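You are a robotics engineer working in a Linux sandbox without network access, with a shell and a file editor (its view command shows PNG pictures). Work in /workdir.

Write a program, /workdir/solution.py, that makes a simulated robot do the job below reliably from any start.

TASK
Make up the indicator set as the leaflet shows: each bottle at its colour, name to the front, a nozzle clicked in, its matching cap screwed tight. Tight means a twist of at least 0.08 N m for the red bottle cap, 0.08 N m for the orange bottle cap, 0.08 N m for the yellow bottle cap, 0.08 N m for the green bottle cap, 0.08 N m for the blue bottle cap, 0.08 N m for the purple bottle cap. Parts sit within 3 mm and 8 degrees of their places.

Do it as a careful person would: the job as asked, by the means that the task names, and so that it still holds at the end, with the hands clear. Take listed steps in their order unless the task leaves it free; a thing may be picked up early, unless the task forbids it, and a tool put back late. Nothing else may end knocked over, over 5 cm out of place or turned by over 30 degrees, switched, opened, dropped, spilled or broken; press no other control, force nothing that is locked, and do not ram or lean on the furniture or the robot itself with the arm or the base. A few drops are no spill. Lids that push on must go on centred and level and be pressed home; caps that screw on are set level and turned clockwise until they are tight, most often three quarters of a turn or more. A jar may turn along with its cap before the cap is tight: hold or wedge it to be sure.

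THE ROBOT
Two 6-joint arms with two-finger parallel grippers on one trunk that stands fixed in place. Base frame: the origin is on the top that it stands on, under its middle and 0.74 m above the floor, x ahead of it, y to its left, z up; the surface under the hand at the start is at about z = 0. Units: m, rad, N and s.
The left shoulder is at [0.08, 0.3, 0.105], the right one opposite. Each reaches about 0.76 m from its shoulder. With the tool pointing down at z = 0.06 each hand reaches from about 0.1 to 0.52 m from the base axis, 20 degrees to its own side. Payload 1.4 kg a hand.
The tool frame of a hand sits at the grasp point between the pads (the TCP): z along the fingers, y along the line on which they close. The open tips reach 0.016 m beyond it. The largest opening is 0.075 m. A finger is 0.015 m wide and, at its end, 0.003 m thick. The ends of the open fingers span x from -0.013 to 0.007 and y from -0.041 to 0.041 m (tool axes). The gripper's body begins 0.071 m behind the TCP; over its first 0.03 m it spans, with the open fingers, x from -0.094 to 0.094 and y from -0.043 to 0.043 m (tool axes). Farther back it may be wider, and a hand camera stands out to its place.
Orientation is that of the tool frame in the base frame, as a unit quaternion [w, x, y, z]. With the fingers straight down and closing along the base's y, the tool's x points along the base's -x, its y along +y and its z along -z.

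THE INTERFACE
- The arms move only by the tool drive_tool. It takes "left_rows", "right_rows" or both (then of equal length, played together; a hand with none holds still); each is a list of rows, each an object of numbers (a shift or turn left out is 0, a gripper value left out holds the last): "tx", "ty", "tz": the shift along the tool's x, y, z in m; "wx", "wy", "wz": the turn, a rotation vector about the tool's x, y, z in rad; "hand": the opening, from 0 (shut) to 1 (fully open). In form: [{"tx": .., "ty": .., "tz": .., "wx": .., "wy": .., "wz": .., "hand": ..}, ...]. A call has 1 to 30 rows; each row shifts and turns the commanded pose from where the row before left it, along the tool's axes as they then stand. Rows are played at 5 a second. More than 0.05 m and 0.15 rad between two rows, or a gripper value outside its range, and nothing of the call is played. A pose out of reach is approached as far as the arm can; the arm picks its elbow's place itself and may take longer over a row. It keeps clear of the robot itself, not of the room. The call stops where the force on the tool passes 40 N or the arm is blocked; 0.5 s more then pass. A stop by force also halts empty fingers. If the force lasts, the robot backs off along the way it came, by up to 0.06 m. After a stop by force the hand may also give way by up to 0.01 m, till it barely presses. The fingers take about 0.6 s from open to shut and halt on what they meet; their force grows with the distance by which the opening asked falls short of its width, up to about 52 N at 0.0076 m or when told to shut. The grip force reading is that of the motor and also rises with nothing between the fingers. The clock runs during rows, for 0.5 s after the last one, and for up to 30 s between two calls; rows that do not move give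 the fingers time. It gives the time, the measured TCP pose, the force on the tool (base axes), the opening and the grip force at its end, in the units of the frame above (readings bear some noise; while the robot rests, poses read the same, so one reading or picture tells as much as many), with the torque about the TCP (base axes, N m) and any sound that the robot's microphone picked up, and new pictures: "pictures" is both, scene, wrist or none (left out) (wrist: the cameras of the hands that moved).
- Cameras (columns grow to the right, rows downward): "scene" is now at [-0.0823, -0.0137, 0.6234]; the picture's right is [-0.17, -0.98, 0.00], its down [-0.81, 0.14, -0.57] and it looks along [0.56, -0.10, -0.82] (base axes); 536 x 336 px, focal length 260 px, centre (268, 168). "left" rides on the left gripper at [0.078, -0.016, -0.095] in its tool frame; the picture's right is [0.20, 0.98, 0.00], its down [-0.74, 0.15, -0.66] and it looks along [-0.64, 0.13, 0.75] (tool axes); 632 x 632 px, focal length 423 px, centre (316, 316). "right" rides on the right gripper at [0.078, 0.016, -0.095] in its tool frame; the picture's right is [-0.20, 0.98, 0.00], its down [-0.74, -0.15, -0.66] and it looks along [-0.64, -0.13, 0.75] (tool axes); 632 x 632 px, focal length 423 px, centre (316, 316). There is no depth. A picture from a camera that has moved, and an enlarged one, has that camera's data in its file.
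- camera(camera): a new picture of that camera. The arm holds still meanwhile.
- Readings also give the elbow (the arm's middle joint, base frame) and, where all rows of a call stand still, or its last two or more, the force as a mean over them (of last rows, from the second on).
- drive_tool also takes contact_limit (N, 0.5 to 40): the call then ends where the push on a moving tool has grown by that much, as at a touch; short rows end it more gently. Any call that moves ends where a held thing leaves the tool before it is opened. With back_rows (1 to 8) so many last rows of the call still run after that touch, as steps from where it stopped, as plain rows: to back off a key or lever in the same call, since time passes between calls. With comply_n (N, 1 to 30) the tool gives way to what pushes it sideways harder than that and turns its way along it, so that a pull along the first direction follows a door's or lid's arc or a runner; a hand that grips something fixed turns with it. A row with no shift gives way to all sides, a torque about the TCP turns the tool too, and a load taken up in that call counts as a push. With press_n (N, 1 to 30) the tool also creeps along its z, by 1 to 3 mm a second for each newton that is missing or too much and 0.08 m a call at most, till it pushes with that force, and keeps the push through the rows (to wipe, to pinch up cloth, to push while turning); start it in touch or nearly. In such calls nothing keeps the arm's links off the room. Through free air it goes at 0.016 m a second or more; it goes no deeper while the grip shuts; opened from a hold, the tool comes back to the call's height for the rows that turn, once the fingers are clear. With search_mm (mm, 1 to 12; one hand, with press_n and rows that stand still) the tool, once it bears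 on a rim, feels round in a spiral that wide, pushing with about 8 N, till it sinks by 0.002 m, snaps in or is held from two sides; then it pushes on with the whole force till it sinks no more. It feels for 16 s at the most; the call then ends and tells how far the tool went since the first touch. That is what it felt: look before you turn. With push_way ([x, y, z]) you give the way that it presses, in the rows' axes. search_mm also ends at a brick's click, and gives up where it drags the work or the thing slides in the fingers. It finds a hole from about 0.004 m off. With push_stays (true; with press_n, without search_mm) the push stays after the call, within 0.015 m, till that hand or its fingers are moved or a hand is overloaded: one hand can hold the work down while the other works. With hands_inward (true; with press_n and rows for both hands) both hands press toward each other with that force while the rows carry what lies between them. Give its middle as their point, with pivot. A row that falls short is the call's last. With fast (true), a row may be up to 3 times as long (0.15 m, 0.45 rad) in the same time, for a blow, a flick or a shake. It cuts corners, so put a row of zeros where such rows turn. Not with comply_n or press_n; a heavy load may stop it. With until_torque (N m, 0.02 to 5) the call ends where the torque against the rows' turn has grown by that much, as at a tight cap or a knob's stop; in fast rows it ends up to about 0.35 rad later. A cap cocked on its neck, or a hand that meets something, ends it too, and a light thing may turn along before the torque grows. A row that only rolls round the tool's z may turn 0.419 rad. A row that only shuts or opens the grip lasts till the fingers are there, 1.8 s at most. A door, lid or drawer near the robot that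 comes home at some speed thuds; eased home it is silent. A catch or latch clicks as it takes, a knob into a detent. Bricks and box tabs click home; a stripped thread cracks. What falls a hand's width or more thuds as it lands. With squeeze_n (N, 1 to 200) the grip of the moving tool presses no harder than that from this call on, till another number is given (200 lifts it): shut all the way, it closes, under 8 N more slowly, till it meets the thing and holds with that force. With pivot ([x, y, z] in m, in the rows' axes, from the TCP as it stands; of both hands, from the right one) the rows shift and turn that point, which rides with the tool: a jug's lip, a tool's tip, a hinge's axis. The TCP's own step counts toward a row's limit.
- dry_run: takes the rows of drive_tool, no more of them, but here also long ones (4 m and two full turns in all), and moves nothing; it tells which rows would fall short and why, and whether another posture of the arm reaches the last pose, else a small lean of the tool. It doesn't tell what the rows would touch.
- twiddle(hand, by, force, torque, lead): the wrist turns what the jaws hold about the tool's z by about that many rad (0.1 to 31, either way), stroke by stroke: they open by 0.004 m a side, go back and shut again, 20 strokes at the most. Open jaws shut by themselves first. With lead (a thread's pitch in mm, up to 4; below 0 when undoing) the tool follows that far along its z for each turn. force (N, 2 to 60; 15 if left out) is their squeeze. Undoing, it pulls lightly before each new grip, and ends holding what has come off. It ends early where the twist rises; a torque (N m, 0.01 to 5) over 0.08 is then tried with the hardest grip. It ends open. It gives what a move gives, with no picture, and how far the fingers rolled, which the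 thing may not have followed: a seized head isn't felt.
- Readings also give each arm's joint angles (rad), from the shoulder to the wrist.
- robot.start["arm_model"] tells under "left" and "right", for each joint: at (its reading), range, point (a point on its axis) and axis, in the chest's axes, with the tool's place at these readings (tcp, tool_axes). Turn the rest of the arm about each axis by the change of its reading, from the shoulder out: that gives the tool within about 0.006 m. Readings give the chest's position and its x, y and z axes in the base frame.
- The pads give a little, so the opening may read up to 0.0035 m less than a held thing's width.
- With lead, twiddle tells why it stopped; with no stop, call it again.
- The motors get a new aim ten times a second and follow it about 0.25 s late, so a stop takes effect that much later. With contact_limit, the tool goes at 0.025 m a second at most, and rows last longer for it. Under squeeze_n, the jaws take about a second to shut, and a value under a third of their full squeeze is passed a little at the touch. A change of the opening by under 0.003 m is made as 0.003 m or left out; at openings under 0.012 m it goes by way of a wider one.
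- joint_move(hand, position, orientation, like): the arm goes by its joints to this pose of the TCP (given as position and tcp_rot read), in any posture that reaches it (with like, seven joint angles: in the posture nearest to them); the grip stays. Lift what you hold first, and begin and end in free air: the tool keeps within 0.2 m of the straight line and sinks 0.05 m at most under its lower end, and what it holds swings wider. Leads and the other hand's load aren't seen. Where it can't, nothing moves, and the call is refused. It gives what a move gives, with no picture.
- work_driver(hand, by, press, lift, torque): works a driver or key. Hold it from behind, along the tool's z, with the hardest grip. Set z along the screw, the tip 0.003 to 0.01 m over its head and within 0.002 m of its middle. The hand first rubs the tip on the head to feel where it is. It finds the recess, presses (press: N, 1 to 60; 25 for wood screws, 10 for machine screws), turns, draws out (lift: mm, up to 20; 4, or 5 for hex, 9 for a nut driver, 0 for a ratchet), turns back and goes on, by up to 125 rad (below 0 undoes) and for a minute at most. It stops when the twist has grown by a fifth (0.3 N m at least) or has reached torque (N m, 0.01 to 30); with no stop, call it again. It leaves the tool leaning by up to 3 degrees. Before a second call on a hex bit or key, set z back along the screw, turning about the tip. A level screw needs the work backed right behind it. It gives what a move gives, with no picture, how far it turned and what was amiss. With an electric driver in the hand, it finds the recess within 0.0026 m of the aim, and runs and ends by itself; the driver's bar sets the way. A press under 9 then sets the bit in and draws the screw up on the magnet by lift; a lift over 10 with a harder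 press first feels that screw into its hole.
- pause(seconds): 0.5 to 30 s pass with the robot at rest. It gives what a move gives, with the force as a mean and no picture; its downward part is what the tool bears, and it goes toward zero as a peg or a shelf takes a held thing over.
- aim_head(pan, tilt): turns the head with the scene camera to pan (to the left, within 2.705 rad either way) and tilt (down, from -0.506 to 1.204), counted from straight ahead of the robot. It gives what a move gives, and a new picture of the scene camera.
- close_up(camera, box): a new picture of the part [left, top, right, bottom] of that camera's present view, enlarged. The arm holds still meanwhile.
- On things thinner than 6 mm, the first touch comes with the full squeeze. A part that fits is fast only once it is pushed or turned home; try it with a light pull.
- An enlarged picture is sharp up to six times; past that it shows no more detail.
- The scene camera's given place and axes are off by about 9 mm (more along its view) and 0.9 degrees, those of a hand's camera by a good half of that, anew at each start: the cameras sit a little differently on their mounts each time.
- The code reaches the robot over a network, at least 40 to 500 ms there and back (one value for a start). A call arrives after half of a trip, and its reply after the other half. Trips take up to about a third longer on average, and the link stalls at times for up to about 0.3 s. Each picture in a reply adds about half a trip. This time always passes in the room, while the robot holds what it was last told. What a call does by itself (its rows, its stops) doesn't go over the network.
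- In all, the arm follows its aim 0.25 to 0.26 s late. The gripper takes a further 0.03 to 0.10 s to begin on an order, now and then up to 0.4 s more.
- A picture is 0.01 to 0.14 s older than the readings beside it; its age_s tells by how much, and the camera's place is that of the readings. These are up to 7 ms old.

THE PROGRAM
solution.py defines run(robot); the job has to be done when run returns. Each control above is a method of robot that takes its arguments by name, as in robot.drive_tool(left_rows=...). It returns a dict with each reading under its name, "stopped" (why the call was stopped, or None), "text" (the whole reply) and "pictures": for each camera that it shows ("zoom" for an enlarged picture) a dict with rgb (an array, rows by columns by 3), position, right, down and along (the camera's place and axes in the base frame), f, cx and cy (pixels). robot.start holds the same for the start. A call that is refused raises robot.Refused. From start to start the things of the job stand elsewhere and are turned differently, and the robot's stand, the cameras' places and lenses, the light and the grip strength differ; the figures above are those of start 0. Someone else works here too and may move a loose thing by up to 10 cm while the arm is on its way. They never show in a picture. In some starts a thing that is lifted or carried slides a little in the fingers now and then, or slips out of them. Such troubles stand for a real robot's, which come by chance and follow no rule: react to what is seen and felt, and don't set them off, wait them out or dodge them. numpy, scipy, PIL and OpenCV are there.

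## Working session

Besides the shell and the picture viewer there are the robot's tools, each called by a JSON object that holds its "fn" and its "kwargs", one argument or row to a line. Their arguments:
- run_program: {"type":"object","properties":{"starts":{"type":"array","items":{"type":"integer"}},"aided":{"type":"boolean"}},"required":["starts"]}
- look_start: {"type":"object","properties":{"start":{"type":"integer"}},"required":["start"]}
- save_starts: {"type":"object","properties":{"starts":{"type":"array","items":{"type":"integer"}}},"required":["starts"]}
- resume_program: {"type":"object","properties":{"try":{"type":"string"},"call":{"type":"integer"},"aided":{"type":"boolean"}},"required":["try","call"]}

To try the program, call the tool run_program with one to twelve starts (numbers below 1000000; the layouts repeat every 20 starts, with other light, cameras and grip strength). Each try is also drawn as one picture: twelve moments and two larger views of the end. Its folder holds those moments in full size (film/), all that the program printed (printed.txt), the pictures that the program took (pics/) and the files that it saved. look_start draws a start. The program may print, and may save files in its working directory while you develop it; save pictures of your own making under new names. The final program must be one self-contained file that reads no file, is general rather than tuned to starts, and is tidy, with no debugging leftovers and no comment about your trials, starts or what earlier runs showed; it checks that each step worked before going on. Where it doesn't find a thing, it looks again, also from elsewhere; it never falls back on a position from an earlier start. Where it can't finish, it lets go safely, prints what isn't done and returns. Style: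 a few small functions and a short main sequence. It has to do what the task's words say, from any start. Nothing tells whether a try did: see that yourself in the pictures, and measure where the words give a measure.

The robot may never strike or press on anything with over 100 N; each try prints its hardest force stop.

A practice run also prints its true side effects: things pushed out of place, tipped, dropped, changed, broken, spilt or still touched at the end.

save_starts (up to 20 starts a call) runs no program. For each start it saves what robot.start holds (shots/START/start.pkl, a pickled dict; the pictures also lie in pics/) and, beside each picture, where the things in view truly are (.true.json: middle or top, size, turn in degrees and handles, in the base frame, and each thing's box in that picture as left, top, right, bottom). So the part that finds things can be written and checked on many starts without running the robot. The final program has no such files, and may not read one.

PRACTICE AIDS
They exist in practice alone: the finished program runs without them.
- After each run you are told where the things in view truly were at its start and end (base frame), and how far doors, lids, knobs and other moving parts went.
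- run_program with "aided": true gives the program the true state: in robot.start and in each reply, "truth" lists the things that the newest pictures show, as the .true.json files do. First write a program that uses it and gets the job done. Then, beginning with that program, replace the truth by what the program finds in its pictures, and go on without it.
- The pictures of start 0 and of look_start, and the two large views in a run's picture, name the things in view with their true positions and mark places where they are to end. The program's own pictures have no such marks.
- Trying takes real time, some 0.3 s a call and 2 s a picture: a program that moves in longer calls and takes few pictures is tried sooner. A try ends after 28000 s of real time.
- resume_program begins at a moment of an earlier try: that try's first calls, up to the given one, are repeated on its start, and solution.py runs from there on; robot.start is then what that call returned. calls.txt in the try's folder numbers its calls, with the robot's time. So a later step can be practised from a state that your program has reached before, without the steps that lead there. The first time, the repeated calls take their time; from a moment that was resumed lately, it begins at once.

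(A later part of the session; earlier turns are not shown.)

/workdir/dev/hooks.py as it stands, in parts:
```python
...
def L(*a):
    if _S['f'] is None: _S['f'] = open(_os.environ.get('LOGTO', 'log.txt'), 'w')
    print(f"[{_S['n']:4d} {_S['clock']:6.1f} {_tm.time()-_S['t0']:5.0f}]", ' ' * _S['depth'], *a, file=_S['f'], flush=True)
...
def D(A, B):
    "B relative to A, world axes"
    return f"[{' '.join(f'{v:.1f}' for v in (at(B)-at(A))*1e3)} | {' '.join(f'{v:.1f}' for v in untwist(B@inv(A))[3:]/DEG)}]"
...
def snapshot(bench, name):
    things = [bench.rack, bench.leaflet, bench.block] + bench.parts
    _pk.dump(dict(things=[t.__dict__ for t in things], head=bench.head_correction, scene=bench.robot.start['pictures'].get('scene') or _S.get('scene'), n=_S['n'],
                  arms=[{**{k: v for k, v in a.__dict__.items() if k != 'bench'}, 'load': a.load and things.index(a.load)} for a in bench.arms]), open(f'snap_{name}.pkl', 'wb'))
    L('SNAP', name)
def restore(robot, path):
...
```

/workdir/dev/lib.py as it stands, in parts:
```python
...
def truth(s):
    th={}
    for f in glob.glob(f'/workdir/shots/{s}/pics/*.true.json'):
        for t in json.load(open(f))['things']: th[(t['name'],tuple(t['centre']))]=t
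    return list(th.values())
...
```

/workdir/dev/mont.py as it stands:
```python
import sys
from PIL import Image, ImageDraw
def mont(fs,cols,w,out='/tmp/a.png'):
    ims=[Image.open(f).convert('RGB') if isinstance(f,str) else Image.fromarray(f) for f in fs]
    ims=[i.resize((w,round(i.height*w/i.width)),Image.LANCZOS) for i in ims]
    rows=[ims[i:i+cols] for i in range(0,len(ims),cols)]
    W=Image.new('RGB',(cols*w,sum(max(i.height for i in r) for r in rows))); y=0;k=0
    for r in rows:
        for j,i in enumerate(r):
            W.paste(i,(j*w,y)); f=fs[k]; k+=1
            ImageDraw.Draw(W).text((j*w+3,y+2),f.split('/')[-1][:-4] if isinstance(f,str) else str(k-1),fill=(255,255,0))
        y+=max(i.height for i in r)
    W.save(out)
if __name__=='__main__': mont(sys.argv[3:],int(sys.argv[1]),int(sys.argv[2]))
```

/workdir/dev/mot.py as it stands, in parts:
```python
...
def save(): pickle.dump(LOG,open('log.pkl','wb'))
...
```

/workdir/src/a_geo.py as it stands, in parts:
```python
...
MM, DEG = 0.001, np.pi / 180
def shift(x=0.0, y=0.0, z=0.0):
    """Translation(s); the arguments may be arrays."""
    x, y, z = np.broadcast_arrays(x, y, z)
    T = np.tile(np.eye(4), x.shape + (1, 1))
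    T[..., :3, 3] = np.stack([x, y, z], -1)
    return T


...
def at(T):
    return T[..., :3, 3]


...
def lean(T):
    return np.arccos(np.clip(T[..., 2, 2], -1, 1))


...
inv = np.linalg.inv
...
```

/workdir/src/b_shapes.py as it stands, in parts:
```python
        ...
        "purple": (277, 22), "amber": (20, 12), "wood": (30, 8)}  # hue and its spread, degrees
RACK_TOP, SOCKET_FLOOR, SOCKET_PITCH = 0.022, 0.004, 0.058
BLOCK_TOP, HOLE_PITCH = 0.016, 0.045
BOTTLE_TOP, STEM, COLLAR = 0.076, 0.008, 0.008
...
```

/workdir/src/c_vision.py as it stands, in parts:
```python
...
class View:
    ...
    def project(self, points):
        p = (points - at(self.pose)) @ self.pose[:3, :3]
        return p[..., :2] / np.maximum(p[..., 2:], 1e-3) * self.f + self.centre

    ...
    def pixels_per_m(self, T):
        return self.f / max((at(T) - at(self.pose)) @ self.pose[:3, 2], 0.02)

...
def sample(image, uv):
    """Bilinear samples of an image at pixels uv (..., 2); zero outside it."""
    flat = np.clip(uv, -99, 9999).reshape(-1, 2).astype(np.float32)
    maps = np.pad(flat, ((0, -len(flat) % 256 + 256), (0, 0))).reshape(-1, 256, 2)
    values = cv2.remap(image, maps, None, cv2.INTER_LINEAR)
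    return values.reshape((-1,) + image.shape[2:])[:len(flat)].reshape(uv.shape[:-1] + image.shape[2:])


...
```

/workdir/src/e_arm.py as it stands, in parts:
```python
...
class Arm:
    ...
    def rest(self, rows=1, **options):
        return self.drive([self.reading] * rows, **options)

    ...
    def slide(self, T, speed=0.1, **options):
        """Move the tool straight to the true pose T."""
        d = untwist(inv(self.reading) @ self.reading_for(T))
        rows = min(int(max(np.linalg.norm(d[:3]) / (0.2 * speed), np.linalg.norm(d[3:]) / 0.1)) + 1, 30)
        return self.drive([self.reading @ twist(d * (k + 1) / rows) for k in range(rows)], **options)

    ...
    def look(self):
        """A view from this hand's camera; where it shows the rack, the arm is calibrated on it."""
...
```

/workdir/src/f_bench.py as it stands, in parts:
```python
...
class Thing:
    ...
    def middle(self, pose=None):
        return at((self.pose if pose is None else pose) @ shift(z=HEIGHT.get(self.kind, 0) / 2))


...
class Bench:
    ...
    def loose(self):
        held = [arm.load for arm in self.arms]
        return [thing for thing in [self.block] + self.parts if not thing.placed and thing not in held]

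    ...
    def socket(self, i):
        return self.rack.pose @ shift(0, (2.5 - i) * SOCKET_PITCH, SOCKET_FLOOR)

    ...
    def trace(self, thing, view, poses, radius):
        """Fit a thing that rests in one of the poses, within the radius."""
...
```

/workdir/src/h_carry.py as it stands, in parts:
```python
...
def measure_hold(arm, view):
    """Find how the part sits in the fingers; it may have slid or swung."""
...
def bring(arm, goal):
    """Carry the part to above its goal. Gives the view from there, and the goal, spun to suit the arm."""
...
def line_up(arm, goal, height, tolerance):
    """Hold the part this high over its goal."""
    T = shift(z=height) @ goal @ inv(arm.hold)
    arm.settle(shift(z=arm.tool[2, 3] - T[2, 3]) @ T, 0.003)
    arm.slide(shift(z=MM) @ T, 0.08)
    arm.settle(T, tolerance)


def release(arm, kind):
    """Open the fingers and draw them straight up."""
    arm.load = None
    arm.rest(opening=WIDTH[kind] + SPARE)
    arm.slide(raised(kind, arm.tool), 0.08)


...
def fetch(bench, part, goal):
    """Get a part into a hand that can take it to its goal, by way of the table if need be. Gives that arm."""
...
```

```bash
cd /workdir && cat dev/build.sh dev/hooks.py dev/lib.py dev/replay.py dev/fake.py
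```

```text
#!/bin/sh
# build.sh [experiment file]
cd /workdir; cat src/*.py dev/hooks.py $1 > solution.py; python3 -m py_compile solution.py && wc -l solution.py


# ================= development hooks (not in the final program)
import pickle as _pk, time as _tm, traceback as _tb, functools as _ft, re as _re, os as _os
np.set_printoptions(precision=4, suppress=True, linewidth=200)
_S = dict(n=0, clock=0, replies=[], f=None, t0=_tm.time(), depth=0, bench=None)
def L(*a):
    if _S['f'] is None: _S['f'] = open(_os.environ.get('LOGTO', 'log.txt'), 'w')
    print(f"[{_S['n']:4d} {_S['clock']:6.1f} {_tm.time()-_S['t0']:5.0f}]", ' ' * _S['depth'], *a, file=_S['f'], flush=True)
def P(T):
    if T is None: return None
    return f"({T[0,3]*1e3:.1f},{T[1,3]*1e3:.1f},{T[2,3]*1e3:.1f} h{heading(T[:3,0 if lean(T)<0.8 or lean(T)>1.9 else 2])/DEG:.0f} l{lean(T)/DEG:.1f})"
def D(A, B):
    "B relative to A, world axes"
    return f"[{' '.join(f'{v:.1f}' for v in (at(B)-at(A))*1e3)} | {' '.join(f'{v:.1f}' for v in untwist(B@inv(A))[3:]/DEG)}]"
_call = Bench.call
def _logged_call(self, control, **a):
    _S['bench'] = self; _S['n'] += 1
    r = _call(self, control, **a)
    _S['clock'] = r.get('clock', _S['clock'])
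    _S['replies'].append((_S['n'], control, {k: v for k, v in a.items() if 'rows' not in k}, {**r, 'pictures': {c: {k: v for k, v in p.items() if k != 'rgb'} for c, p in r.get('pictures', {}).items()}}))
    side = next((s for s in SIDE if s + '_rows' in a or a.get('hand') == s), None)
    opts = {k: v for k, v in a.items() if 'rows' not in k}
    if side and (opts.keys() - {'pictures'} or r['stopped'] or 'sound' in r['text']):
        arm = self.arms[side == 'right']
        L('call', control, side, opts, 'tool', P(arm.tool), 'w%.1f' % (arm.opening * 1e3), 'F', r[side + '_ft_force'], 'g', r[side + '_grip_force'], 'stop:', r['stopped'],
          {k: v for k, v in r.items() if not k.startswith(('left', 'right', 'chest', 'head')) and k not in ('text', 'pictures', 'truth', 'clock', 'stopped')})
    return r
Bench.call = _logged_call
def _wrap(owner, name, before=None, after=None, nest=False):
    g = globals(); f = getattr(owner, name) if owner else g.get(name)
    if f is None: return
    @_ft.wraps(f)
    def w(*a, **k):
        b = before(*a, **k) if before else None
        _S['depth'] += nest
        try: r = f(*a, **k)
        except Failure as e:
            if nest: L('FAIL', name, e)
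            raise
        finally: _S['depth'] -= nest
        if after: after(r, b, *a, **k)
        return r
    if owner: setattr(owner, name, w)
    else: g[name] = w
_wrap(Arm, 'calibrate', lambda s, T, c: s.tool, lambda r, b, s, T, c: L('calib', s.side, len(s.sightings), 'jump', D(b, T), 'resid', D(inv(s.correction) @ T, T), 'sd', (np.sqrt(np.diag(c)) / [MM, MM, MM, DEG, DEG, DEG]).round(2)))
_wrap(Arm, 'settle', lambda s, T, t: (_S['n'], s.tool), lambda r, b, s, T, t: L('settle', _S['n'] - b[0], D(T, b[1]), '->', D(T, s.tool)))
_wrap(Arm, 'travel', lambda s, q, o=None: (_S['n'], _tm.process_time()), lambda r, b, s, q, o=None: L('travel', s.side, _S['n'] - b[0], (q / DEG).round(), D(forward(s.side, q), s.reading), 'cpu %.1f' % (_tm.process_time() - b[1])))
_wrap(Bench, 'observe', lambda s, v: ({t: t.pose for t in s.loose()}, _tm.process_time()), lambda r, b, s, v: L('observe', 'cpu %.1f' % (_tm.process_time() - b[1]), '; '.join(f"{t} {'NEW ' + P(t.pose) if b[0][t] is None else '%.1f' % (apart(b[0][t], t.pose) * 1e3)}" for t in r), 'LOST', [str(t) for t in b[0] if t.pose is None and b[0][t] is not None]))
_wrap(None, 'plan_carry', lambda *a, **k: _tm.process_time(), lambda r, b, bench, part, goal, **k: L('plan', part, P(part.pose), part.faces.round(1), r.arm.side, 'cost %.2f' % r.cost, P(r.tool), 'spot', P(r.spot), 'cpu %.1f' % (_tm.process_time() - b)))
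_wrap(None, 'measure_hold', lambda arm, v: arm.load.pose, lambda r, b, arm, v: L('hold', (untwist(inv(arm.tool) @ arm.load.pose @ inv(b) @ arm.tool) / [MM, MM, MM, DEG, DEG, DEG]).round(1), 'foot', D(b, arm.load.pose)))
_wrap(None, 'fit_mount', None, lambda r, b, side, *a: L('mount', side, D(nominal_mount(side), r.pose), round(r.score, 2)))
for _n in ('get_ready', 'rack_bottle', 'fit_nozzle', 'screw_cap', 'pick', 'put_down', 'survey', 'bring', 'release', 'line_up', 'read_name'):
    _wrap(None, _n, (lambda n: lambda *a, **k: L(n, *[str(x) for x in a if isinstance(x, (int, Thing))]) if n not in ('survey', 'read_name') else None)(_n), None, True)
_S['views'] = []
def _keep(view, bench, arm):
    things = [bench.rack, bench.leaflet, bench.block] + bench.parts
    _S['views'].append(dict(n=_S['n'], cam=arm.side if arm else 'zoom' if _S['n'] else 'scene', pose=view.pose, f=view.f, centre=view.centre, open=np.packbits(view.open > 0.5), shape=view.open.shape,
                            tool=arm and arm.tool, opening=arm and arm.opening, load=arm and arm.load and things.index(arm.load), things=[dict(t.__dict__) for t in things]))
_wrap(Arm, 'look', None, lambda v, b, s, *a, **k: _keep(v, s.bench, s))
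_wrap(Bench, 'head_view', None, lambda v, b, s, p: _keep(v, s, None))
def snapshot(bench, name):
    things = [bench.rack, bench.leaflet, bench.block] + bench.parts
    _pk.dump(dict(things=[t.__dict__ for t in things], head=bench.head_correction, scene=bench.robot.start['pictures'].get('scene') or _S.get('scene'), n=_S['n'],
                  arms=[{**{k: v for k, v in a.__dict__.items() if k != 'bench'}, 'load': a.load and things.index(a.load)} for a in bench.arms]), open(f'snap_{name}.pkl', 'wb'))
    L('SNAP', name)
def restore(robot, path):
    s = _pk.load(open(path, 'rb')); bench = Bench(robot)
    things = [bench.rack, bench.leaflet, bench.block] + bench.parts
    for t, d in zip(things, s['things']): t.__dict__.update(d)
    for a, d in zip(bench.arms, s['arms']):
        a.__dict__.update(d); a.load = a.load and things[a.load]; a.take_readings(robot.start)
    bench.head_correction = s['head']; _S['n'] = s['n']; _S['scene'] = s['scene']
    robot.start.setdefault('pictures', {})['scene'] = s['scene']
    return bench
for _n in ('get_ready', 'rack_bottle', 'fit_nozzle', 'screw_cap'):
    _wrap(None, _n, None, (lambda n: lambda r, b, bench, *a: snapshot(bench, f"{n}{''.join(str(x) for x in a if isinstance(x, int))}"))(_n))
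_run = run
def run(robot):
    _S['start'] = {**robot.start, 'pictures': {c: {k: v for k, v in p.items() if k != 'rgb'} for c, p in robot.start.get('pictures', {}).items()}}
    try: globals().get('experiment', _run)(robot)
    except Exception: L(_tb.format_exc()); print(_tb.format_exc()[-200:])
    finally:
        _pk.dump((_S['start'], _S['replies']), open('replies.pkl', 'wb')); _pk.dump(_S['views'], open('views.pkl', 'wb')); L('END')
        print('calls', _S['n'], 'clock', _S['clock'], 'real', round(_tm.time() - _S['t0']), 'cpu', round(_tm.process_time()))
import glob,pickle,json,sys,time
for _f in sorted(glob.glob('/workdir/src/[a-y]_*.py')): exec(compile(open(_f).read(),_f,'exec'))
from PIL import Image
sys.path.insert(0,'/workdir/dev')
from mont import mont
np.set_printoptions(precision=4,suppress=True,linewidth=200)
def draw(view,items,crop=None,size=300,tracer=None):
    """items: list of (pieces,T)"""
    pts=[view.project(apply(T,(tracer or outline)(p,T,view).points)) for p,T in items]
    im=(255*(view.rgb/255.)**0.7).astype('u1'); im[(view.open<0.5)&(np.indices(view.open.shape).sum(0)%6==0)]=[0,120,255]
    if crop:
        a=np.vstack(pts[:1]); c=(a.min(0)+a.max(0))/2; h=np.ptp(a,axis=0).max()*0.5*crop; k=size/(2*h)
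        im=cv2.warpAffine(im,np.array([[k,0,size/2-k*c[0]],[0,k,size/2-k*c[1]]]),(size,size),flags=cv2.INTER_CUBIC); pts=[(p-c)*k+size/2 for p in pts]
    for p in pts:
        for u in np.clip(p,-999,9999): cv2.circle(im,tuple((u*16).astype(int)),14,(0,255,255),-1,cv2.LINE_AA,4)
    return im
def truth(s):
    th={}
    for f in glob.glob(f'/workdir/shots/{s}/pics/*.true.json'):
        for t in json.load(open(f))['things']: th[(t['name'],tuple(t['centre']))]=t
    return list(th.values())
def load_views(run):
    d=glob.glob(f'/workdir/runs/{run}*')[0]; out={}; fs=pic_files(d)
    for r in pickle.load(open(d+'/views.pkl','rb')):
        f=fs.get((r['n'],r['cam']),'')
        if not os.path.exists(f): continue
        v=View(dict(rgb=np.array(Image.open(f).convert('RGB')),f=r['f'],cx=r['centre'][0]+.5,cy=r['centre'][1]+.5),r['pose'])
        v.open=np.unpackbits(r['open'])[:v.open.size].reshape(r['shape']).astype('f4'); v.rec=r; out[r['n']]=v
    return out
def bench_at(v):
    b=Bench.__new__(Bench); ts=[Thing(**{k:copy.copy(x) for k,x in t.items() if k in Thing.__dataclass_fields__}) for t in v.rec['things']]
    b.rack,b.leaflet,b.block=ts[:3]; b.parts=ts[3:]; b.bottles,b.caps,b.nozzles=ts[3:9],ts[9:15],ts[15:]; b.arms=[]; b.things=ts
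    return b
import os
def pic_files(d):
    st,rs=pickle.load(open(d+'/replies.pkl','rb')); fs=sorted(glob.glob(d+'/pics/*.png'),key=lambda f:int(f.split('/')[-1].split('_')[0])); out={}
    for n,_,_,r in [(0,0,0,st)]+rs:
        for c in r['pictures']:
            f=next((f for f in fs if f.endswith(f'_{c}.png') and (n==0)==('/000_' in f)),None)
            if f: fs.remove(f); out[n,c]=f
    return out
def show_fit(view,pieces,T,size=260,crop=1.35,text=''):
    line=outline(pieces,T,view); uv=view.project(apply(T,line.points)); e,ok,hid=find_edges(view,line,T,2.0)
    miss=abs(((uv-e)*line.normals).sum(1))
    c=(uv.min(0)+uv.max(0))/2; h=np.ptp(uv,axis=0).max()*0.5*crop; k=size/(2*h)
    im=(255*(view.rgb/255.)**0.8).astype('u1'); im=cv2.warpAffine(im,np.array([[k,0,size/2-k*c[0]],[0,k,size/2-k*c[1]]]),(size,size),flags=cv2.INTER_CUBIC)
    for u,o,hd,m in zip((uv-c)*k+size/2,ok,hid,miss): cv2.circle(im,tuple((u*16).astype(int)),20,(0,100,255) if hd else (0,255,0) if o and m<1.5 else (255,0,255),-1,cv2.LINE_AA,4)
    cv2.putText(im,text,(2,size-5),0,0.45,(0,0,0),3); cv2.putText(im,text,(2,size-5),0,0.45,(255,255,255),1)
    return im
"""replay.py RUN [own]: run the program on a try's recorded replies (into /tmp/replay)."""
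import sys,os,glob,pickle
from PIL import Image
RUN=glob.glob(f'/workdir/runs/{sys.argv[1]}*')[0]; os.makedirs('/tmp/replay',exist_ok=True); os.chdir('/tmp/replay')
for _f in ([RUN+'/solution.py'] if 'own' in sys.argv else sorted(glob.glob('/workdir/src/*.py'))+['/workdir/dev/hooks.py']): exec(compile(open(_f).read(),_f,'exec'))
def pic_files(d):
    st,rs=pickle.load(open(d+'/replies.pkl','rb')); fs=sorted(glob.glob(d+'/pics/*.png'),key=lambda f:int(f.split('/')[-1].split('_')[0])); out={}
    for n,_,_,r in [(0,0,0,st)]+rs:
        for c in r['pictures']:
            f=next((f for f in fs if f.endswith(f'_{c}.png') and (n==0)==('/000_' in f)),None)
            if f: fs.remove(f); out[n,c]=f
    return out
FS=pic_files(RUN)
class Replay:
    class Refused(Exception): pass
    def __init__(s):
        st,s.rs=pickle.load(open(RUN+'/replies.pkl','rb')); s.start=s.fill(0,st); s.i=0
    def fill(s,n,r):
        for c,p in r['pictures'].items(): p['rgb']=np.array(Image.open(FS[n,c]).convert('RGB'))
        return r
    def __getattr__(s,name):
        def f(**k):
            n,c,a,r=s.rs[s.i]; s.i+=1
            assert c==name and a.get('pictures')==k.get('pictures'),('diverged',n,c,a,name)
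            return s.fill(n,r)
        return f
run(Replay())
"""Kinematic stand-in with oracle perception, to exercise planning on the saved layouts."""
import sys,os,glob,pickle,json,time
os.environ['LOGTO']='/tmp/fake.txt'; os.chdir('/tmp')
for _f in sorted(glob.glob('/workdir/src/*.py'))+['/workdir/dev/hooks.py']: exec(compile(open(_f).read(),_f,'exec'))
def truth(s):
    th={}
    for f in glob.glob(f'/workdir/shots/{s}/pics/*.true.json'):
        for t in json.load(open(f))['things']: th[(t['name'],tuple(t['centre']))]=t
    return list(th.values())
RACKS={s:R for s,_,R in pickle.load(open('/workdir/dev/racks.pkl','rb'))}
class Fake:
    class Refused(Exception): pass
    def __init__(s,n):
        s.start=pickle.load(open(f'/workdir/shots/{n}/start.pkl','rb')); s.T={}; s.w={h:0.075 for h in SIDE}; s.t=0; s.width=0.032; s.calls=0; s.pics=0
        for h in SIDE:
            T=shift(*s.start[h+'_position']); T[:3,:3]=Rotation.from_quat(np.roll(s.start[h+'_tcp_rot'],-1)).as_matrix(); s.T[h]=T
    def reply(s):
        r=dict(stopped=None,text='',clock=s.t,pictures={})
        for h in SIDE: r.update({h+'_position':at(s.T[h]).tolist(),h+'_tcp_rot':np.roll(Rotation.from_matrix(s.T[h][:3,:3]).as_quat(),1).tolist(),h+'_gripper_width':s.w[h],h+'_ft_force':[0,0,0],h+'_grip_force':0})
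        return r
    def drive_tool(s,**k):
        s.calls+=1; s.t+=0.8
        for h in SIDE:
            rows=k.get(h+'_rows',[]); assert len(rows)<=30
            for r in rows:
                d=np.array([r.get(a,0) for a in ('tx','ty','tz','wx','wy','wz')]); assert np.linalg.norm(d[:3])<=0.05 and np.linalg.norm(d[3:])<=0.15,d
                s.T[h]=s.T[h]@twist(d); s.t+=0.2; assert joint_room(inverse(h,s.T[h]))>-0.001,('limit',inverse(h,s.T[h]))
                if 'hand' in r: s.w[h]=r['hand']*0.075 if r['hand']>0 else s.width
        return s.reply()
def setup(n,rng):
    fk=Fake(n); b=Bench(fk); th=truth(n); R=RACKS[n]
    blk=[t for t in th if t['name']=='nozzle block']; lf=[t for t in th if t['name']=='leaflet']
    find_fixtures(b); v=b.head_view(fk.start['pictures']['scene']); b.block.pose=fit(shape('block'),search(shape('block'),[shift(0.35,-0.08)@turn(2,a*DEG) for a in range(-30,31,5)],v,0.2,0.008)[0],[v],spread([10,10,0],[0,0,3]),8*MM).pose
    if blk:
        T=shift(*blk[0]['centre'][:2])@turn(2,(blk[0]['yaw']+90)*DEG); off=shift(*(at(T)-at(b.block.pose)))
        b.block.pose=T; b.rack.pose=off@b.rack.pose; b.leaflet.pose=off@b.leaflet.pose
    nz=[]
    for t in th:
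        x,y,_=t['centre']; c=t['name'].split()[0]
        if 'dropper bottle' in t['name']: p=b.bottles[COLOURS.index(c)]; p.pose=shift(x,y)@turn(2,(t['yaw']+90)*DEG); p.faces[0]=1
        elif 'cap' in t['name']: b.caps[COLOURS.index(c)].pose=lying('cap',x,y,t['yaw']*DEG+rng.integers(4)*np.pi/2) if t['tilt']>45 else shift(x,y)
        elif 'dropper nozzle' in t['name'] and t['tilt']>45: nz.append(lying('nozzle',x,y,t['yaw']*DEG+rng.integers(4)*np.pi/2))
    H=b.holes()
    for T in nz: H.pop(0 if T[1,3]>b.block.pose[1,3] else -1)
    for p,T in zip(b.nozzles,sorted(nz+H,key=lambda T:-T[1,3])): p.pose=T
    for p in b.bottles+b.caps:
        while p.pose is None:
            x,y=rng.uniform(0.14,0.45),b.rack.pose[1,3]+rng.uniform(0.3,0.46)*(1 if p.kind=='bottle' else -1)
            if clearance(np.array([[[x,y,0.02,0.001]]]),b.obstacles(None),table=False)[0]>0.035: p.pose=shift(x,y); p.faces[0]=1
    return fk,b
def _look(arm):
    arm.rest(); arm.bench.robot.pics+=1
    if len(arm.sightings)<8: arm.sightings.append(0)
Arm.look=_look; Bench.observe=lambda s,v:s.loose(); measure_hold=lambda arm,v:None; Bench.trace=lambda *a:None
def ready(b):
    for arm in b.arms:
        arm.swing(np.minimum(arm.q+[0,-0.1,0,0.1,0,0],JOINT_HIGH-0.05)); arm.swing(PARKED)
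    for arm in b.arms[::-1]: calibrate(b,arm)
if __name__=='__main__':
  for n in map(int,sys.argv[1:]):
    fk,b=setup(n,np.random.default_rng(n)); t0=time.time(); out=[]
    L('=== start',n); ready(b); t1=fk.t
    for kind,parts,z in (('bottle',b.bottles,0),('nozzle',b.nozzles,BOTTLE_TOP-STEM),('cap',b.caps,0.064)):
        fk.width=WIDTH[kind]; todo=list(range(6)); out.append('|')
        for rep in range(3):
          for i in list(todo):
            goal=b.socket(i)@shift(z=z); p0=fk.pics
            try:
                if kind=='cap': b.nozzles[i].pose=None; b.nozzles[i].given_up=True
                arm=fetch(b,parts[i],goal); _,g=bring(arm,goal); line_up(arm,g,0,0.001); sl=180-lean(arm.tool)/DEG; release(arm,kind); parts[i].placed=True; todo.remove(i)
                out.append(f"{i}{arm.side[0].upper()}{sl:.0f}{'+'*((fk.pics-p0)//2-1)}")
            except Failure as e:
                out.append(f'{i}!({e})')
                for a in b.arms:
                    if a.load: a.load.lose(); a.load.given_up=True; a.load=None
    print(n,' '.join(out),'cal t',round(t1),'t',round(fk.t),'calls',fk.calls,'cpu',round(time.time()-t0),flush=True)
```

```bash
cd /workdir && ls runs runs/007_start5 | head -50 && tail -30 runs/007_start5/log.txt | cut -c1-260 && cat runs/007_start5/calls.txt | tail -5
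```

```text
runs:
002_start5
003_start5
004_start5
005_start5
006_start5
007_start5

runs/007_start5:
calls.txt
film
film.png
log.txt
pics
printed.txt
replies.pkl
snap_get_ready.pkl
snap_rack_bottle0.pkl
snap_rack_bottle1.pkl
snap_rack_bottle2.pkl
solution.py
views.pkl
[ 156  271.2   294]    calib left 17 jump [0.4 -0.1 0.8 | -0.5 -0.1 0.2] resid [-0.0 -0.1 0.6 | -0.4 -0.1 0.2] sd [1.01 0.9  1.19 0.28 0.24 0.17]
[ 156  271.2   295]    observe cpu 0.5 blue bottle 0.0; purple bottle 0.0 LOST []
[ 156  271.2   295]    FAIL pick the green bottle is not where it was
[ 156  271.2   295]   FAIL rack_bottle the green bottle is not where it was
[ 156  271.2   295]  Traceback (most recent call last):
  File "solution.py", line 1382, in run
    try: globals().get('experiment', _run)(robot)
         ~~~~~~~~~~~~~~~~~~~~~~~~~~~~~~~~~^^^^^^^
  File "solution.py", line 1308, in run
    rack_bottle(bench, i)
    ~~~~~~~~~~~^^^^^^^^^^
  File "solution.py", line 1345, in w
    try: r = f(*a, **k)
             ~^^^^^^^^^
  File "solution.py", line 1345, in w
    try: r = f(*a, **k)
             ~^^^^^^^^^
  File "solution.py", line 1294, in rack_bottle
    arm = fetch(bench, bottle, goal)
  File "solution.py", line 1283, in fetch
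    pick(bench, plan.arm, part, plan.tool)
    ~~~~^^^^^^^^^^^^^^^^^^^^^^^^^^^^^^^^^^
  File "solution.py", line 1345, in w
    try: r = f(*a, **k)
             ~^^^^^^^^^
  File "solution.py", line 1189, in pick
    raise Failure(f"the {part} is not where it was")
<run_path>.Failure: the green bottle is not where it was

[ 156  271.2   295]  END
152 263.4 s drive_tool
153 265.1 s drive_tool
154 266.1 s drive_tool
155 270.2 s drive_tool
156 271.2 s drive_tool
```

View /workdir/start0/pics/000_scene.png

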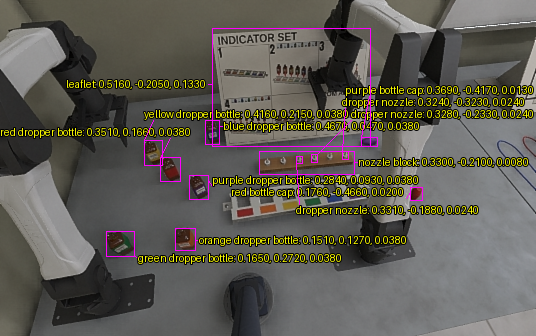

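```bash
cd /workdir && cat > /tmp/s.py <<'E'
exec(open('/workdir/dev/lib.py').read())
s=pickle.load(open('/workdir/runs/007_start5/snap_rack_bottle2.pkl','rb'))
for t in s['things']:
    T=t['pose']; print(t['kind'],t['colour'],None if T is None else (at(T)*1e3).round(1), None if T is None else round(lean(T)/DEG), t['placed'], t['given_up'])
print(s['n'])
E
python3 /tmp/s.py; grep -n "" runs/007_start5/printed.txt | head -20
```

```text
rack None [270.4 -16.9   0. ] 0 False False
leaflet None [490.   57.    0.8] 26 False False
block None [407.2 -23.9   0. ] 0 False False
bottle red [271.8 128.1   4. ] 0 True False
bottle orange [271.3  70.1   4. ] 0 True False
bottle yellow [270.7  12.1   4. ] 0 True False
bottle green [204.8 344.6   0. ] 0 False False
bottle blue [367.7 150.3   0. ] 0 False False
bottle purple [409.9 229.4   0. ] 0 False False
cap red [ 256.5 -395.3    0. ] 0 False False
cap orange [ 495.3 -270.4   12.5] 90 False False
cap yellow [ 192.9 -294.3    0. ] 0 False False
cap green [ 386.2 -376.2    0. ] 0 False False
cap blue [ 239.1 -336.     0. ] 0 False False
cap purple [ 344.  -280.3   12.5] 90 False False
nozzle None [406.4  87.6   8. ] 0 False False
nozzle None [406.7  42.9   8. ] 0 False False
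nozzle None [407.2  -1.9   8. ] 0 False False
nozzle None [409.6 -46.    8. ] 0 False False
nozzle None [409.9 -91.6   8. ] 0 False False
nozzle None [ 411.9 -184.5    7.5] 90 False False
154
1:on.py", line 1308, in run
2:    rack_bottle(bench, i)
3:    ~~~~~~~~~~~^^^^^^^^^^
4:  File "solution.py", line 1345, in w
5:    try: r = f(*a, **k)
6:             ~^^^^^^^^^
7:  File "solution.py", line 1345, in w
8:    try: r = f(*a, **k)
9:             ~^^^^^^^^^
10:  File "solution.py", line 1294, in rack_bottle
11:    arm = fetch(bench, bottle, goal)
12:  File "solution.py", line 1283, in fetch
13:    pick(bench, plan.arm, part, plan.tool)
14:    ~~~~^^^^^^^^^^^^^^^^^^^^^^^^^^^^^^^^^^
15:  File "solution.py", line 1345, in w
16:    try: r = f(*a, **k)
17:             ~^^^^^^^^^
18:  File "solution.py", line 1189, in pick
19:    raise Failure(f"the {part} is not where it was")
20:<run_path>.Failure: the green bottle is not where it was
```

View /workdir/runs/007_start5/film.png

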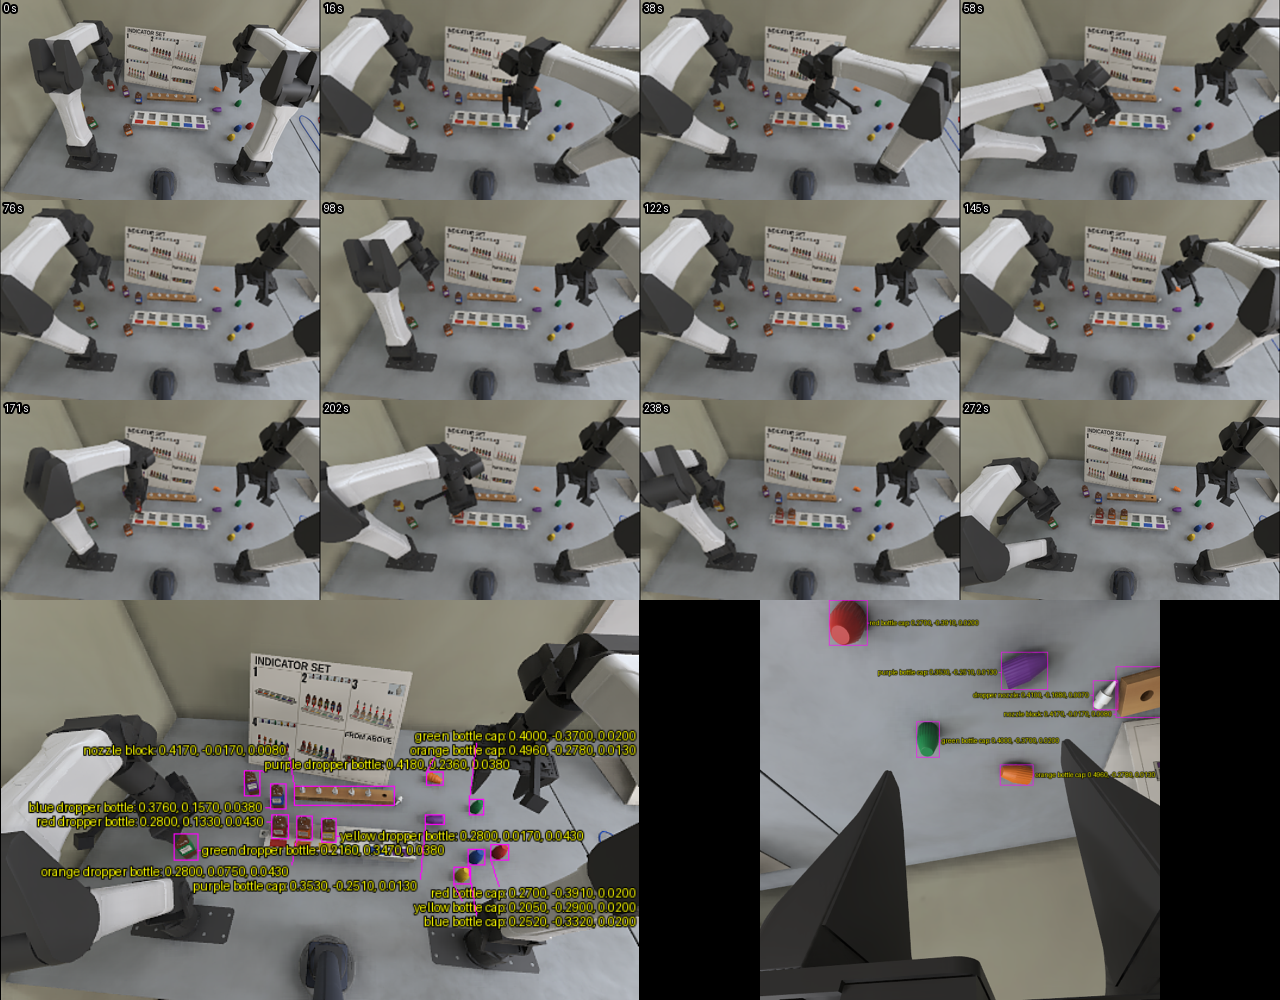

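```bash
cd /workdir && cat > /tmp/s.py <<'E'
exec(open('/workdir/dev/lib.py').read())
for t in truth(5): print(t['name'],t['centre'],t.get('yaw'),t.get('tilt'),t.get('size'))
E
python3 /tmp/s.py; grep -n "observe" runs/007_start5/log.txt | cut -c1-330 | head -50
```

```text
red dropper bottle [0.453, 0.331, 0.038] -72.0 0 [0.032, 0.032, 0.076]
orange dropper bottle [0.194, 0.173, 0.038] -63.0 0 [0.032, 0.032, 0.076]
yellow dropper bottle [0.303, 0.449, 0.038] -76.0 0 [0.032, 0.032, 0.076]
green dropper bottle [0.216, 0.347, 0.038] -49.0 0 [0.032, 0.032, 0.076]
blue dropper bottle [0.376, 0.157, 0.038] -85.0 0 [0.032, 0.032, 0.076]
purple dropper bottle [0.418, 0.236, 0.038] -66.0 0 [0.032, 0.032, 0.076]
red bottle cap [0.27, -0.391, 0.02] -61.0 0 [0.025, 0.025, 0.04]
orange bottle cap [0.496, -0.278, 0.013] -120.0 90 [0.025, 0.025, 0.04]
yellow bottle cap [0.205, -0.29, 0.02] -110.0 0 [0.025, 0.025, 0.04]
green bottle cap [0.4, -0.37, 0.02] -82.0 0 [0.025, 0.025, 0.04]
blue bottle cap [0.252, -0.332, 0.02] -69.0 0 [0.025, 0.025, 0.04]
dropper nozzle [0.41, -0.168, 0.007] -123.0 90 [0.015, 0.015, 0.031]
purple bottle cap [0.353, -0.251, 0.013] 97.0 90 [0.025, 0.025, 0.04]
nozzle block [0.417, -0.017, 0.008] -89.0 0 [0.27, 0.04, 0.016]
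leaflet [0.584, 0.053, 0.133] -99.0 0 [0.42, 0.193, 0.265]
blue test lead [0.25, -0.684, 0.003] None None None
34:[  37   72.7    74]    observe cpu 1.0 block NEW (408.4,-21.2,0.0 h0 l0.0); nozzle NEW (409.1,91.2,8.0 h0 l0.0); nozzle NEW (409.3,45.5,8.0 h0 l0.0); nozzle NEW (409.7,-0.2,8.0 h1 l0.0); nozzle NEW (409.6,-46.0,8.0 h0 l0.0); nozzle NEW (410.0,-91.6,8.0 h0 l0.0) LOST []
35:[  38   72.7    76]    observe cpu 0.7 orange bottle NEW (185.2,171.9,0.0 h28 l0.0); purple cap NEW (343.9,-280.1,12.5 h96 l90.0); nozzle NEW (231.1,158.7,7.5 h16 l90.0) LOST []
36:[  39   72.7    79]    observe cpu 1.1 purple bottle NEW (412.4,234.6,0.0 h28 l0.0) LOST []
37:[  40   72.7    81]    observe cpu 0.7 orange bottle 0.1; nozzle 0.7; green bottle NEW (209.5,349.4,0.0 h39 l0.0) LOST []
38:[  41   72.7    83]    observe cpu 0.7 purple cap 0.3; red cap NEW (257.3,-401.0,0.0 h1 l0.0); orange cap NEW (495.3,-270.4,12.5 h-121 l90.0) LOST []
39:[  42   72.7    85]    observe cpu 0.6 red cap 0.3; purple cap 0.0; yellow cap NEW (192.0,-299.2,0.0 h-0 l0.0); blue cap NEW (239.4,-341.1,0.0 h-1 l0.0) LOST []
41:[  44   83.2    90]    observe cpu 0.8 green bottle 4.4; purple bottle 4.3; red bottle NEW (446.3,325.5,0.0 h14 l0.0); blue cap 510.0 LOST []
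43:[  46   87.1    94]    observe cpu 0.8 yellow bottle NEW (294.6,445.3,0.0 h13 l0.0) LOST []
45:[  48   93.4   100]    observe cpu 0.5 orange bottle 2.5; green bottle 1.1 LOST []
47:[  50   97.8   105]    observe cpu 0.6 red bottle 2.0; purple bottle 1.3 LOST []
49:[  52  102.6   110]    observe cpu 0.5 yellow bottle 0.0; green bottle 3.2 LOST []
51:[  54  106.9   115]    observe cpu 0.4 red bottle 1.8 LOST []
54:[  56  111.2   119]    observe cpu 0.5 purple bottle 0.0; nozzle 2.8; nozzle 2.4 LOST []
57:[  58  115.0   123]    observe cpu 0.4 block 0.0; orange bottle 2.9; purple bottle 0.0; purple cap 0.0; nozzle 3.1; nozzle 3.7; nozzle 3.3; nozzle 3.2; nozzle 11.9 LOST ['orange cap']
59:[  60  119.0   127]    observe cpu 0.8 block 0.0; purple bottle 3.8; nozzle 1.6; nozzle 5.1; nozzle 4.8; blue bottle NEW (367.7,150.3,0.0 h4 l0.0) LOST ['blue cap']
62:[  63  124.6   132]    observe cpu 0.7 orange cap NEW (490.1,-269.4,12.5 h-120 l90.0); green cap NEW (385.4,-377.8,0.0 h-0 l0.0) LOST []
65:[  65  129.1   136]    observe cpu 0.4 block 0.0; orange cap 0.0; nozzle 3.3; nozzle 1.3; nozzle 3.8; nozzle 3.9 LOST []
67:[  67  132.6   139]    observe cpu 0.5 block 2.9; orange cap 0.0; nozzle 0.9; nozzle 3.3; nozzle 1.3; nozzle 2.4; nozzle 2.0 LOST []
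70:[  69  137.2   144]    observe cpu 0.9 red bottle 0.0; orange bottle 0.0; yellow bottle 0.0; green bottle 0.0; blue bottle 0.0; nozzle 0.0; nozzle 2.6 LOST ['nozzle']
73:[  71  141.6   149]    observe cpu 0.7 block 0.0; green cap 0.0; purple cap 3.5; nozzle 0.0; nozzle 1.2; nozzle 0.0; nozzle NEW (444.6,-3.2,7.5 h61 l90.0) LOST []
75:[  73  145.6   153]    observe cpu 0.9 block 0.0; orange cap 2.1; nozzle 3.4; nozzle 2.2; nozzle 183.9 LOST []
78:[  75  150.0   158]    observe cpu 0.6 block 0.0; blue bottle 0.0; purple bottle 0.0; yellow cap 4.9; purple cap 0.0; nozzle 0.0; nozzle 0.0; nozzle 0.0; nozzle 3.4 LOST []
80:[  77  154.2   162]    observe cpu 0.8 red cap 5.7; orange cap 0.0; green cap 1.8; purple cap 1.4; blue cap NEW (239.1,-336.0,0.0 h-0 l0.0) LOST []
87:[  80  159.6   167]    observe cpu 0.6 red bottle 5.1 LOST []
107:[ 103  193.2   206]    observe cpu 0.8 orange bottle 0.1; blue bottle 0.0; red cap 0.0; yellow cap 0.0; blue cap 0.0 LOST ['orange cap', 'nozzle', 'nozzle']
124:[ 124  223.9   243]    observe cpu 0.7 block 0.0; blue bottle 0.0; nozzle 0.0; nozzle 0.0; nozzle 0.0; nozzle 1.7; nozzle NEW (409.9,-91.6,8.0 h0 l0.0) LOST []
125:[ 125  223.9   245]    observe cpu 0.5 purple cap 0.0 LOST []
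126:[ 126  223.9   246]    observe cpu 0.6 yellow bottle 0.0; blue bottle 0.0; purple bottle 0.0 LOST []
127:[ 127  223.9   248]    observe cpu 0.6 yellow bottle 0.0; green bottle 0.0; blue bottle 0.0 LOST []
128:[ 128  223.9   250]    observe cpu 0.6 red cap 0.0; green cap 0.0; purple cap 3.8; orange cap NEW (495.3,-270.4,12.5 h-121 l90.0); nozzle NEW (411.9,-184.5,7.5 h146 l90.0) LOST []
132:[ 130  232.3   254]    observe cpu 0.5 yellow bottle 2.0 LOST []
152:[ 156  271.2   295]    observe cpu 0.5 blue bottle 0.0; purple bottle 0.0 LOST []
```

```bash
cd /workdir && sed -i 's/RACK_TOP, SOCKET_FLOOR, SOCKET_PITCH = 0.022, 0.004, 0.058/RACK_TOP, SOCKET_FLOOR, SOCKET_PITCH = 0.022, 0.005, 0.058/' src/b_shapes.py && cat > dev/exp4.py <<'E'

def experiment(robot):
    bench = restore(robot, '/workdir/runs/007_start5/snap_rack_bottle2.pkl')
    for i in range(3): bench.bottles[i].pose = bench.socket(i)
    bench.observe = lambda view: [t for t in bench.loose() if t.pose is not None and (t.kind == 'bottle' or bench.confirm2(t, view))]
    def confirm2(t, view):
        if view.pixels_per_m(t.pose) < 1500 or not sample(view.open, view.project(t.middle()[None])): return False
        f = bench.trace(t, view, [t.pose], 0.008); L('  trace', t, D(t.pose, f.pose), round(f.score, 2), round(f.shown, 2))
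        if f.score > 0.5 and f.shown > 0.4: t.pose = f.pose; return True
    bench.confirm2 = confirm2
    nozzle, goal = bench.nozzles[0], bench.socket(0) @ shift(z=BOTTLE_TOP - STEM)
    arm = fetch(bench, nozzle, goal)
    view, goal = bring(arm, goal)
    f = bench.trace(bench.bottles[0], view, [bench.socket(0)], 0.003); L('bottle', D(bench.socket(0), f.pose), f.score, f.shown)
    line_up(arm, goal, STEM + 0.003, 0.0008)
    arm.look(); L('foot', D(goal, nozzle.pose))
    snapshot(bench, 'above')
    r = arm.slide(shift(z=-0.002) @ goal @ inv(arm.hold), 0.01, contact_limit=4); L('foot', D(goal, nozzle.pose)); L(r['text'])
    arm.look()
    for n in (4, 8, 12, 16, 20, 25):
        r = arm.rest(10, press_n=n); L('foot', D(goal, nozzle.pose)); L(r['text'][-300:] if n > 4 else r['text'])
        v = arm.look(); measure_hold(arm, v)
    release(arm, 'nozzle'); arm.look()
    nozzle.pose, nozzle.placed = goal, True
    snapshot(bench, 'done')
E
sh dev/build.sh dev/exp4.py
```

```text
1418 solution.py
```

{"fn": "resume_program", "kwargs": {
  "try": "007_start5",
  "call": 154,
  "aided": true
}}

```text
start 5: the program ran to its end; ended at 285 s after 13 calls; force stops 0; side effects: dr nozzle is still touched; picture: runs/008_start5/film.png
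truly, at the start (base frame, m): red dropper bottle middle [0.453, 0.331, 0.038], turned -72.0 degrees; orange dropper bottle middle [0.194, 0.173, 0.038], turned -63.0 degrees; yellow dropper bottle middle [0.303, 0.449, 0.038], turned -76.0 degrees; green dropper bottle middle [0.216, 0.347, 0.038], turned -49.0 degrees; blue dropper bottle middle [0.376, 0.157, 0.038], turned -85.0 degrees; purple dropper bottle middle [0.418, 0.236, 0.038], turned -66.0 degrees; red bottle cap middle [0.27, -0.391, 0.02], turned -61.0 degrees; orange bottle cap middle [0.496, -0.278, 0.013], turned -120.0 degrees; yellow bottle cap middle [0.205, -0.29, 0.02], turned -110.0 degrees; green bottle cap middle [0.4, -0.37, 0.02], turned -82.0 degrees; blue bottle cap middle [0.252, -0.332, 0.02], turned -69.0 degrees; dropper nozzle middle [0.41, -0.168, 0.007], turned -123.0 degrees; purple bottle cap middle [0.353, -0.251, 0.013], turned 97.0 degrees; nozzle block middle [0.417, -0.017, 0.008], turned -89.0 degrees; leaflet middle [0.584, 0.053, 0.133], turned -99.0 degrees; blue test lead middle [0.25, -0.684, 0.003]
truly, at the end (base frame, m): red dropper bottle middle [0.28, 0.133, 0.043], turned -89.0 degrees; orange dropper bottle middle [0.28, 0.075, 0.043], turned -90.0 degrees; yellow dropper bottle middle [0.28, 0.017, 0.043], turned -90.0 degrees; green dropper bottle middle [0.216, 0.347, 0.038], turned -49.0 degrees; blue dropper bottle middle [0.376, 0.157, 0.038], turned -85.0 degrees; purple dropper bottle middle [0.418, 0.236, 0.038], turned -66.0 degrees; dropper nozzle middle [0.282, 0.134, 0.129], turned -151.0 degrees; red bottle cap middle [0.27, -0.391, 0.02], turned -61.0 degrees; orange bottle cap middle [0.496, -0.278, 0.013], turned -120.0 degrees;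 dropper nozzle middle [0.416, 0.005, 0.024], turned -89.0 degrees; yellow bottle cap middle [0.205, -0.29, 0.02], turned -110.0 degrees; dropper nozzle middle [0.417, -0.04, 0.024], turned -89.0 degrees; green bottle cap middle [0.4, -0.37, 0.02], turned -82.0 degrees; dropper nozzle middle [0.418, -0.085, 0.024], turned -89.0 degrees; blue bottle cap middle [0.252, -0.332, 0.02], turned -69.0 degrees; dropper nozzle middle [0.41, -0.168, 0.007], turned -123.0 degrees
                  ~~~~~~~~~~~~~~~~^^^
  File "solution.py", line 650, in reading_for
    raise NoWay(f"the {self.side} arm cannot reach that far")
<run_path>.NoWay: the left arm cannot reach that far

calls 167 clock 284.4 real 275 cpu 1
```

```bash
cd /workdir && cut -c1-260 runs/008_start5/log.txt | head -40
```

```text
[ 154    0.0   249]  plan nozzle (406.4,87.6,8.0 h-0 l0.0) [0. 0. 0. 0.] left cost 1.50 (406.4,87.6,33.8 h-150 l180.0) spot None cpu 0.0
[ 154    0.0   249]  pick nozzle
[ 156  269.2   253]   travel left 2 [-26.  38.  66.  77.  -2. -57.] [-1.2 2.9 -0.1 | 0.2 0.2 0.1] cpu 0.0
[ 157  270.2   255]     trace nozzle [-0.7 1.1 0.0 | 0.0 0.0 -0.6] 0.96 1.0
[ 157  270.2   255]     trace nozzle [-0.7 0.9 0.0 | 0.0 0.0 -0.6] 1.0 1.0
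[ 157  270.2   255]     trace nozzle [-0.9 0.9 0.0 | 0.0 0.0 -1.1] 0.88 1.0
[ 157  270.2   255]   settle 0 [-0.6 1.1 0.9 | 0.2 0.2 0.5] -> [-0.6 1.1 0.9 | 0.2 0.2 0.5]
[ 163  277.2   263]   settle 5 [1.6 0.4 2.9 | 0.2 -0.2 0.6] -> [0.2 -0.3 0.5 | -0.1 -0.0 -0.2]
[ 164  278.8   265]   call drive_tool left {'squeeze_n': 35} tool (404.9,87.9,34.0 h-151 l179.8) w13.6 F [0.4, 0.2, 0.7] g 33.9 stop: None {}
[ 165  280.9   268]  bring
[ 166  283.4   272]   travel left 1 [-37.  11.  90.  80.  -2.  -8.] [2.5 -0.3 1.2 | -0.4 -0.3 0.2] cpu 0.0
[ 167  284.4   275]   calib left 17 jump [0.3 -0.3 0.2 | -0.0 -0.1 0.1] resid [0.3 -0.2 0.2 | 0.0 -0.1 0.1] sd [0.59 0.52 0.66 0.24 0.31 0.09]
[ 167  284.4   275]   hold [  3.4   0.1   6.1  -0.1 -18.7   0. ] foot [4.3 -2.4 -4.7 | -9.4 -16.2 0.0]
[ 167  284.4   275]  bottle [0.7 -0.1 0.0 | 0.0 0.0 1.1] 0.6256410256410255 1.0
[ 167  284.4   275]  line_up
[ 167  284.4   275]   FAIL line_up the left arm cannot reach that far
[ 167  284.4   275]  Traceback (most recent call last):
  File "solution.py", line 1389, in run
    try: globals().get('experiment', _run)(robot)
         ~~~~~~~~~~~~~~~~~~~~~~~~~~~~~~~~~^^^^^^^
  File "solution.py", line 1408, in experiment
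    line_up(arm, goal, STEM + 0.003, 0.0008)
    ~~~~~~~^^^^^^^^^^^^^^^^^^^^^^^^^^^^^^^^^
  File "solution.py", line 1345, in w
    try: r = f(*a, **k)
             ~^^^^^^^^^
  File "solution.py", line 1241, in line_up
    arm.settle(shift(z=arm.tool[2, 3] - T[2, 3]) @ T, 0.003)
    ~~~~~~~~~~^^^^^^^^^^^^^^^^^^^^^^^^^^^^^^^^^^^^^^^^^^^^^^
  File "solution.py", line 1345, in w
    try: r = f(*a, **k)
             ~^^^^^^^^^
  File "solution.py", line 665, in settle
    self.slide(T)
    ~~~~~~~~~~^^^
  File "solution.py", line 655, in slide
    d = untwist(inv(self.reading) @ self.reading_for(T))
                                    ~~~~~~~~~~~~~~~~^^^
  File "solution.py", line 650, in reading_for
    raise NoWay(f"the {self.side} arm cannot reach that far")
```

```bash
cd /workdir && ls runs/008_start5/pics | tail -5; cat > /tmp/s.py <<'E'
exec(open('/workdir/dev/lib.py').read())
fs=sorted(glob.glob('/workdir/runs/008_start5/pics/*left.png'))[-2:]
print(fs)
Image.fromarray(np.hstack([np.array(Image.open(f).convert('RGB')) for f in fs])).save('/tmp/a.png')
E
python3 /tmp/s.py
```

```text
187_left.png
190_left.json
190_left.png
201_left.json
201_left.png
['/workdir/runs/008_start5/pics/190_left.png', '/workdir/runs/008_start5/pics/201_left.png']
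```

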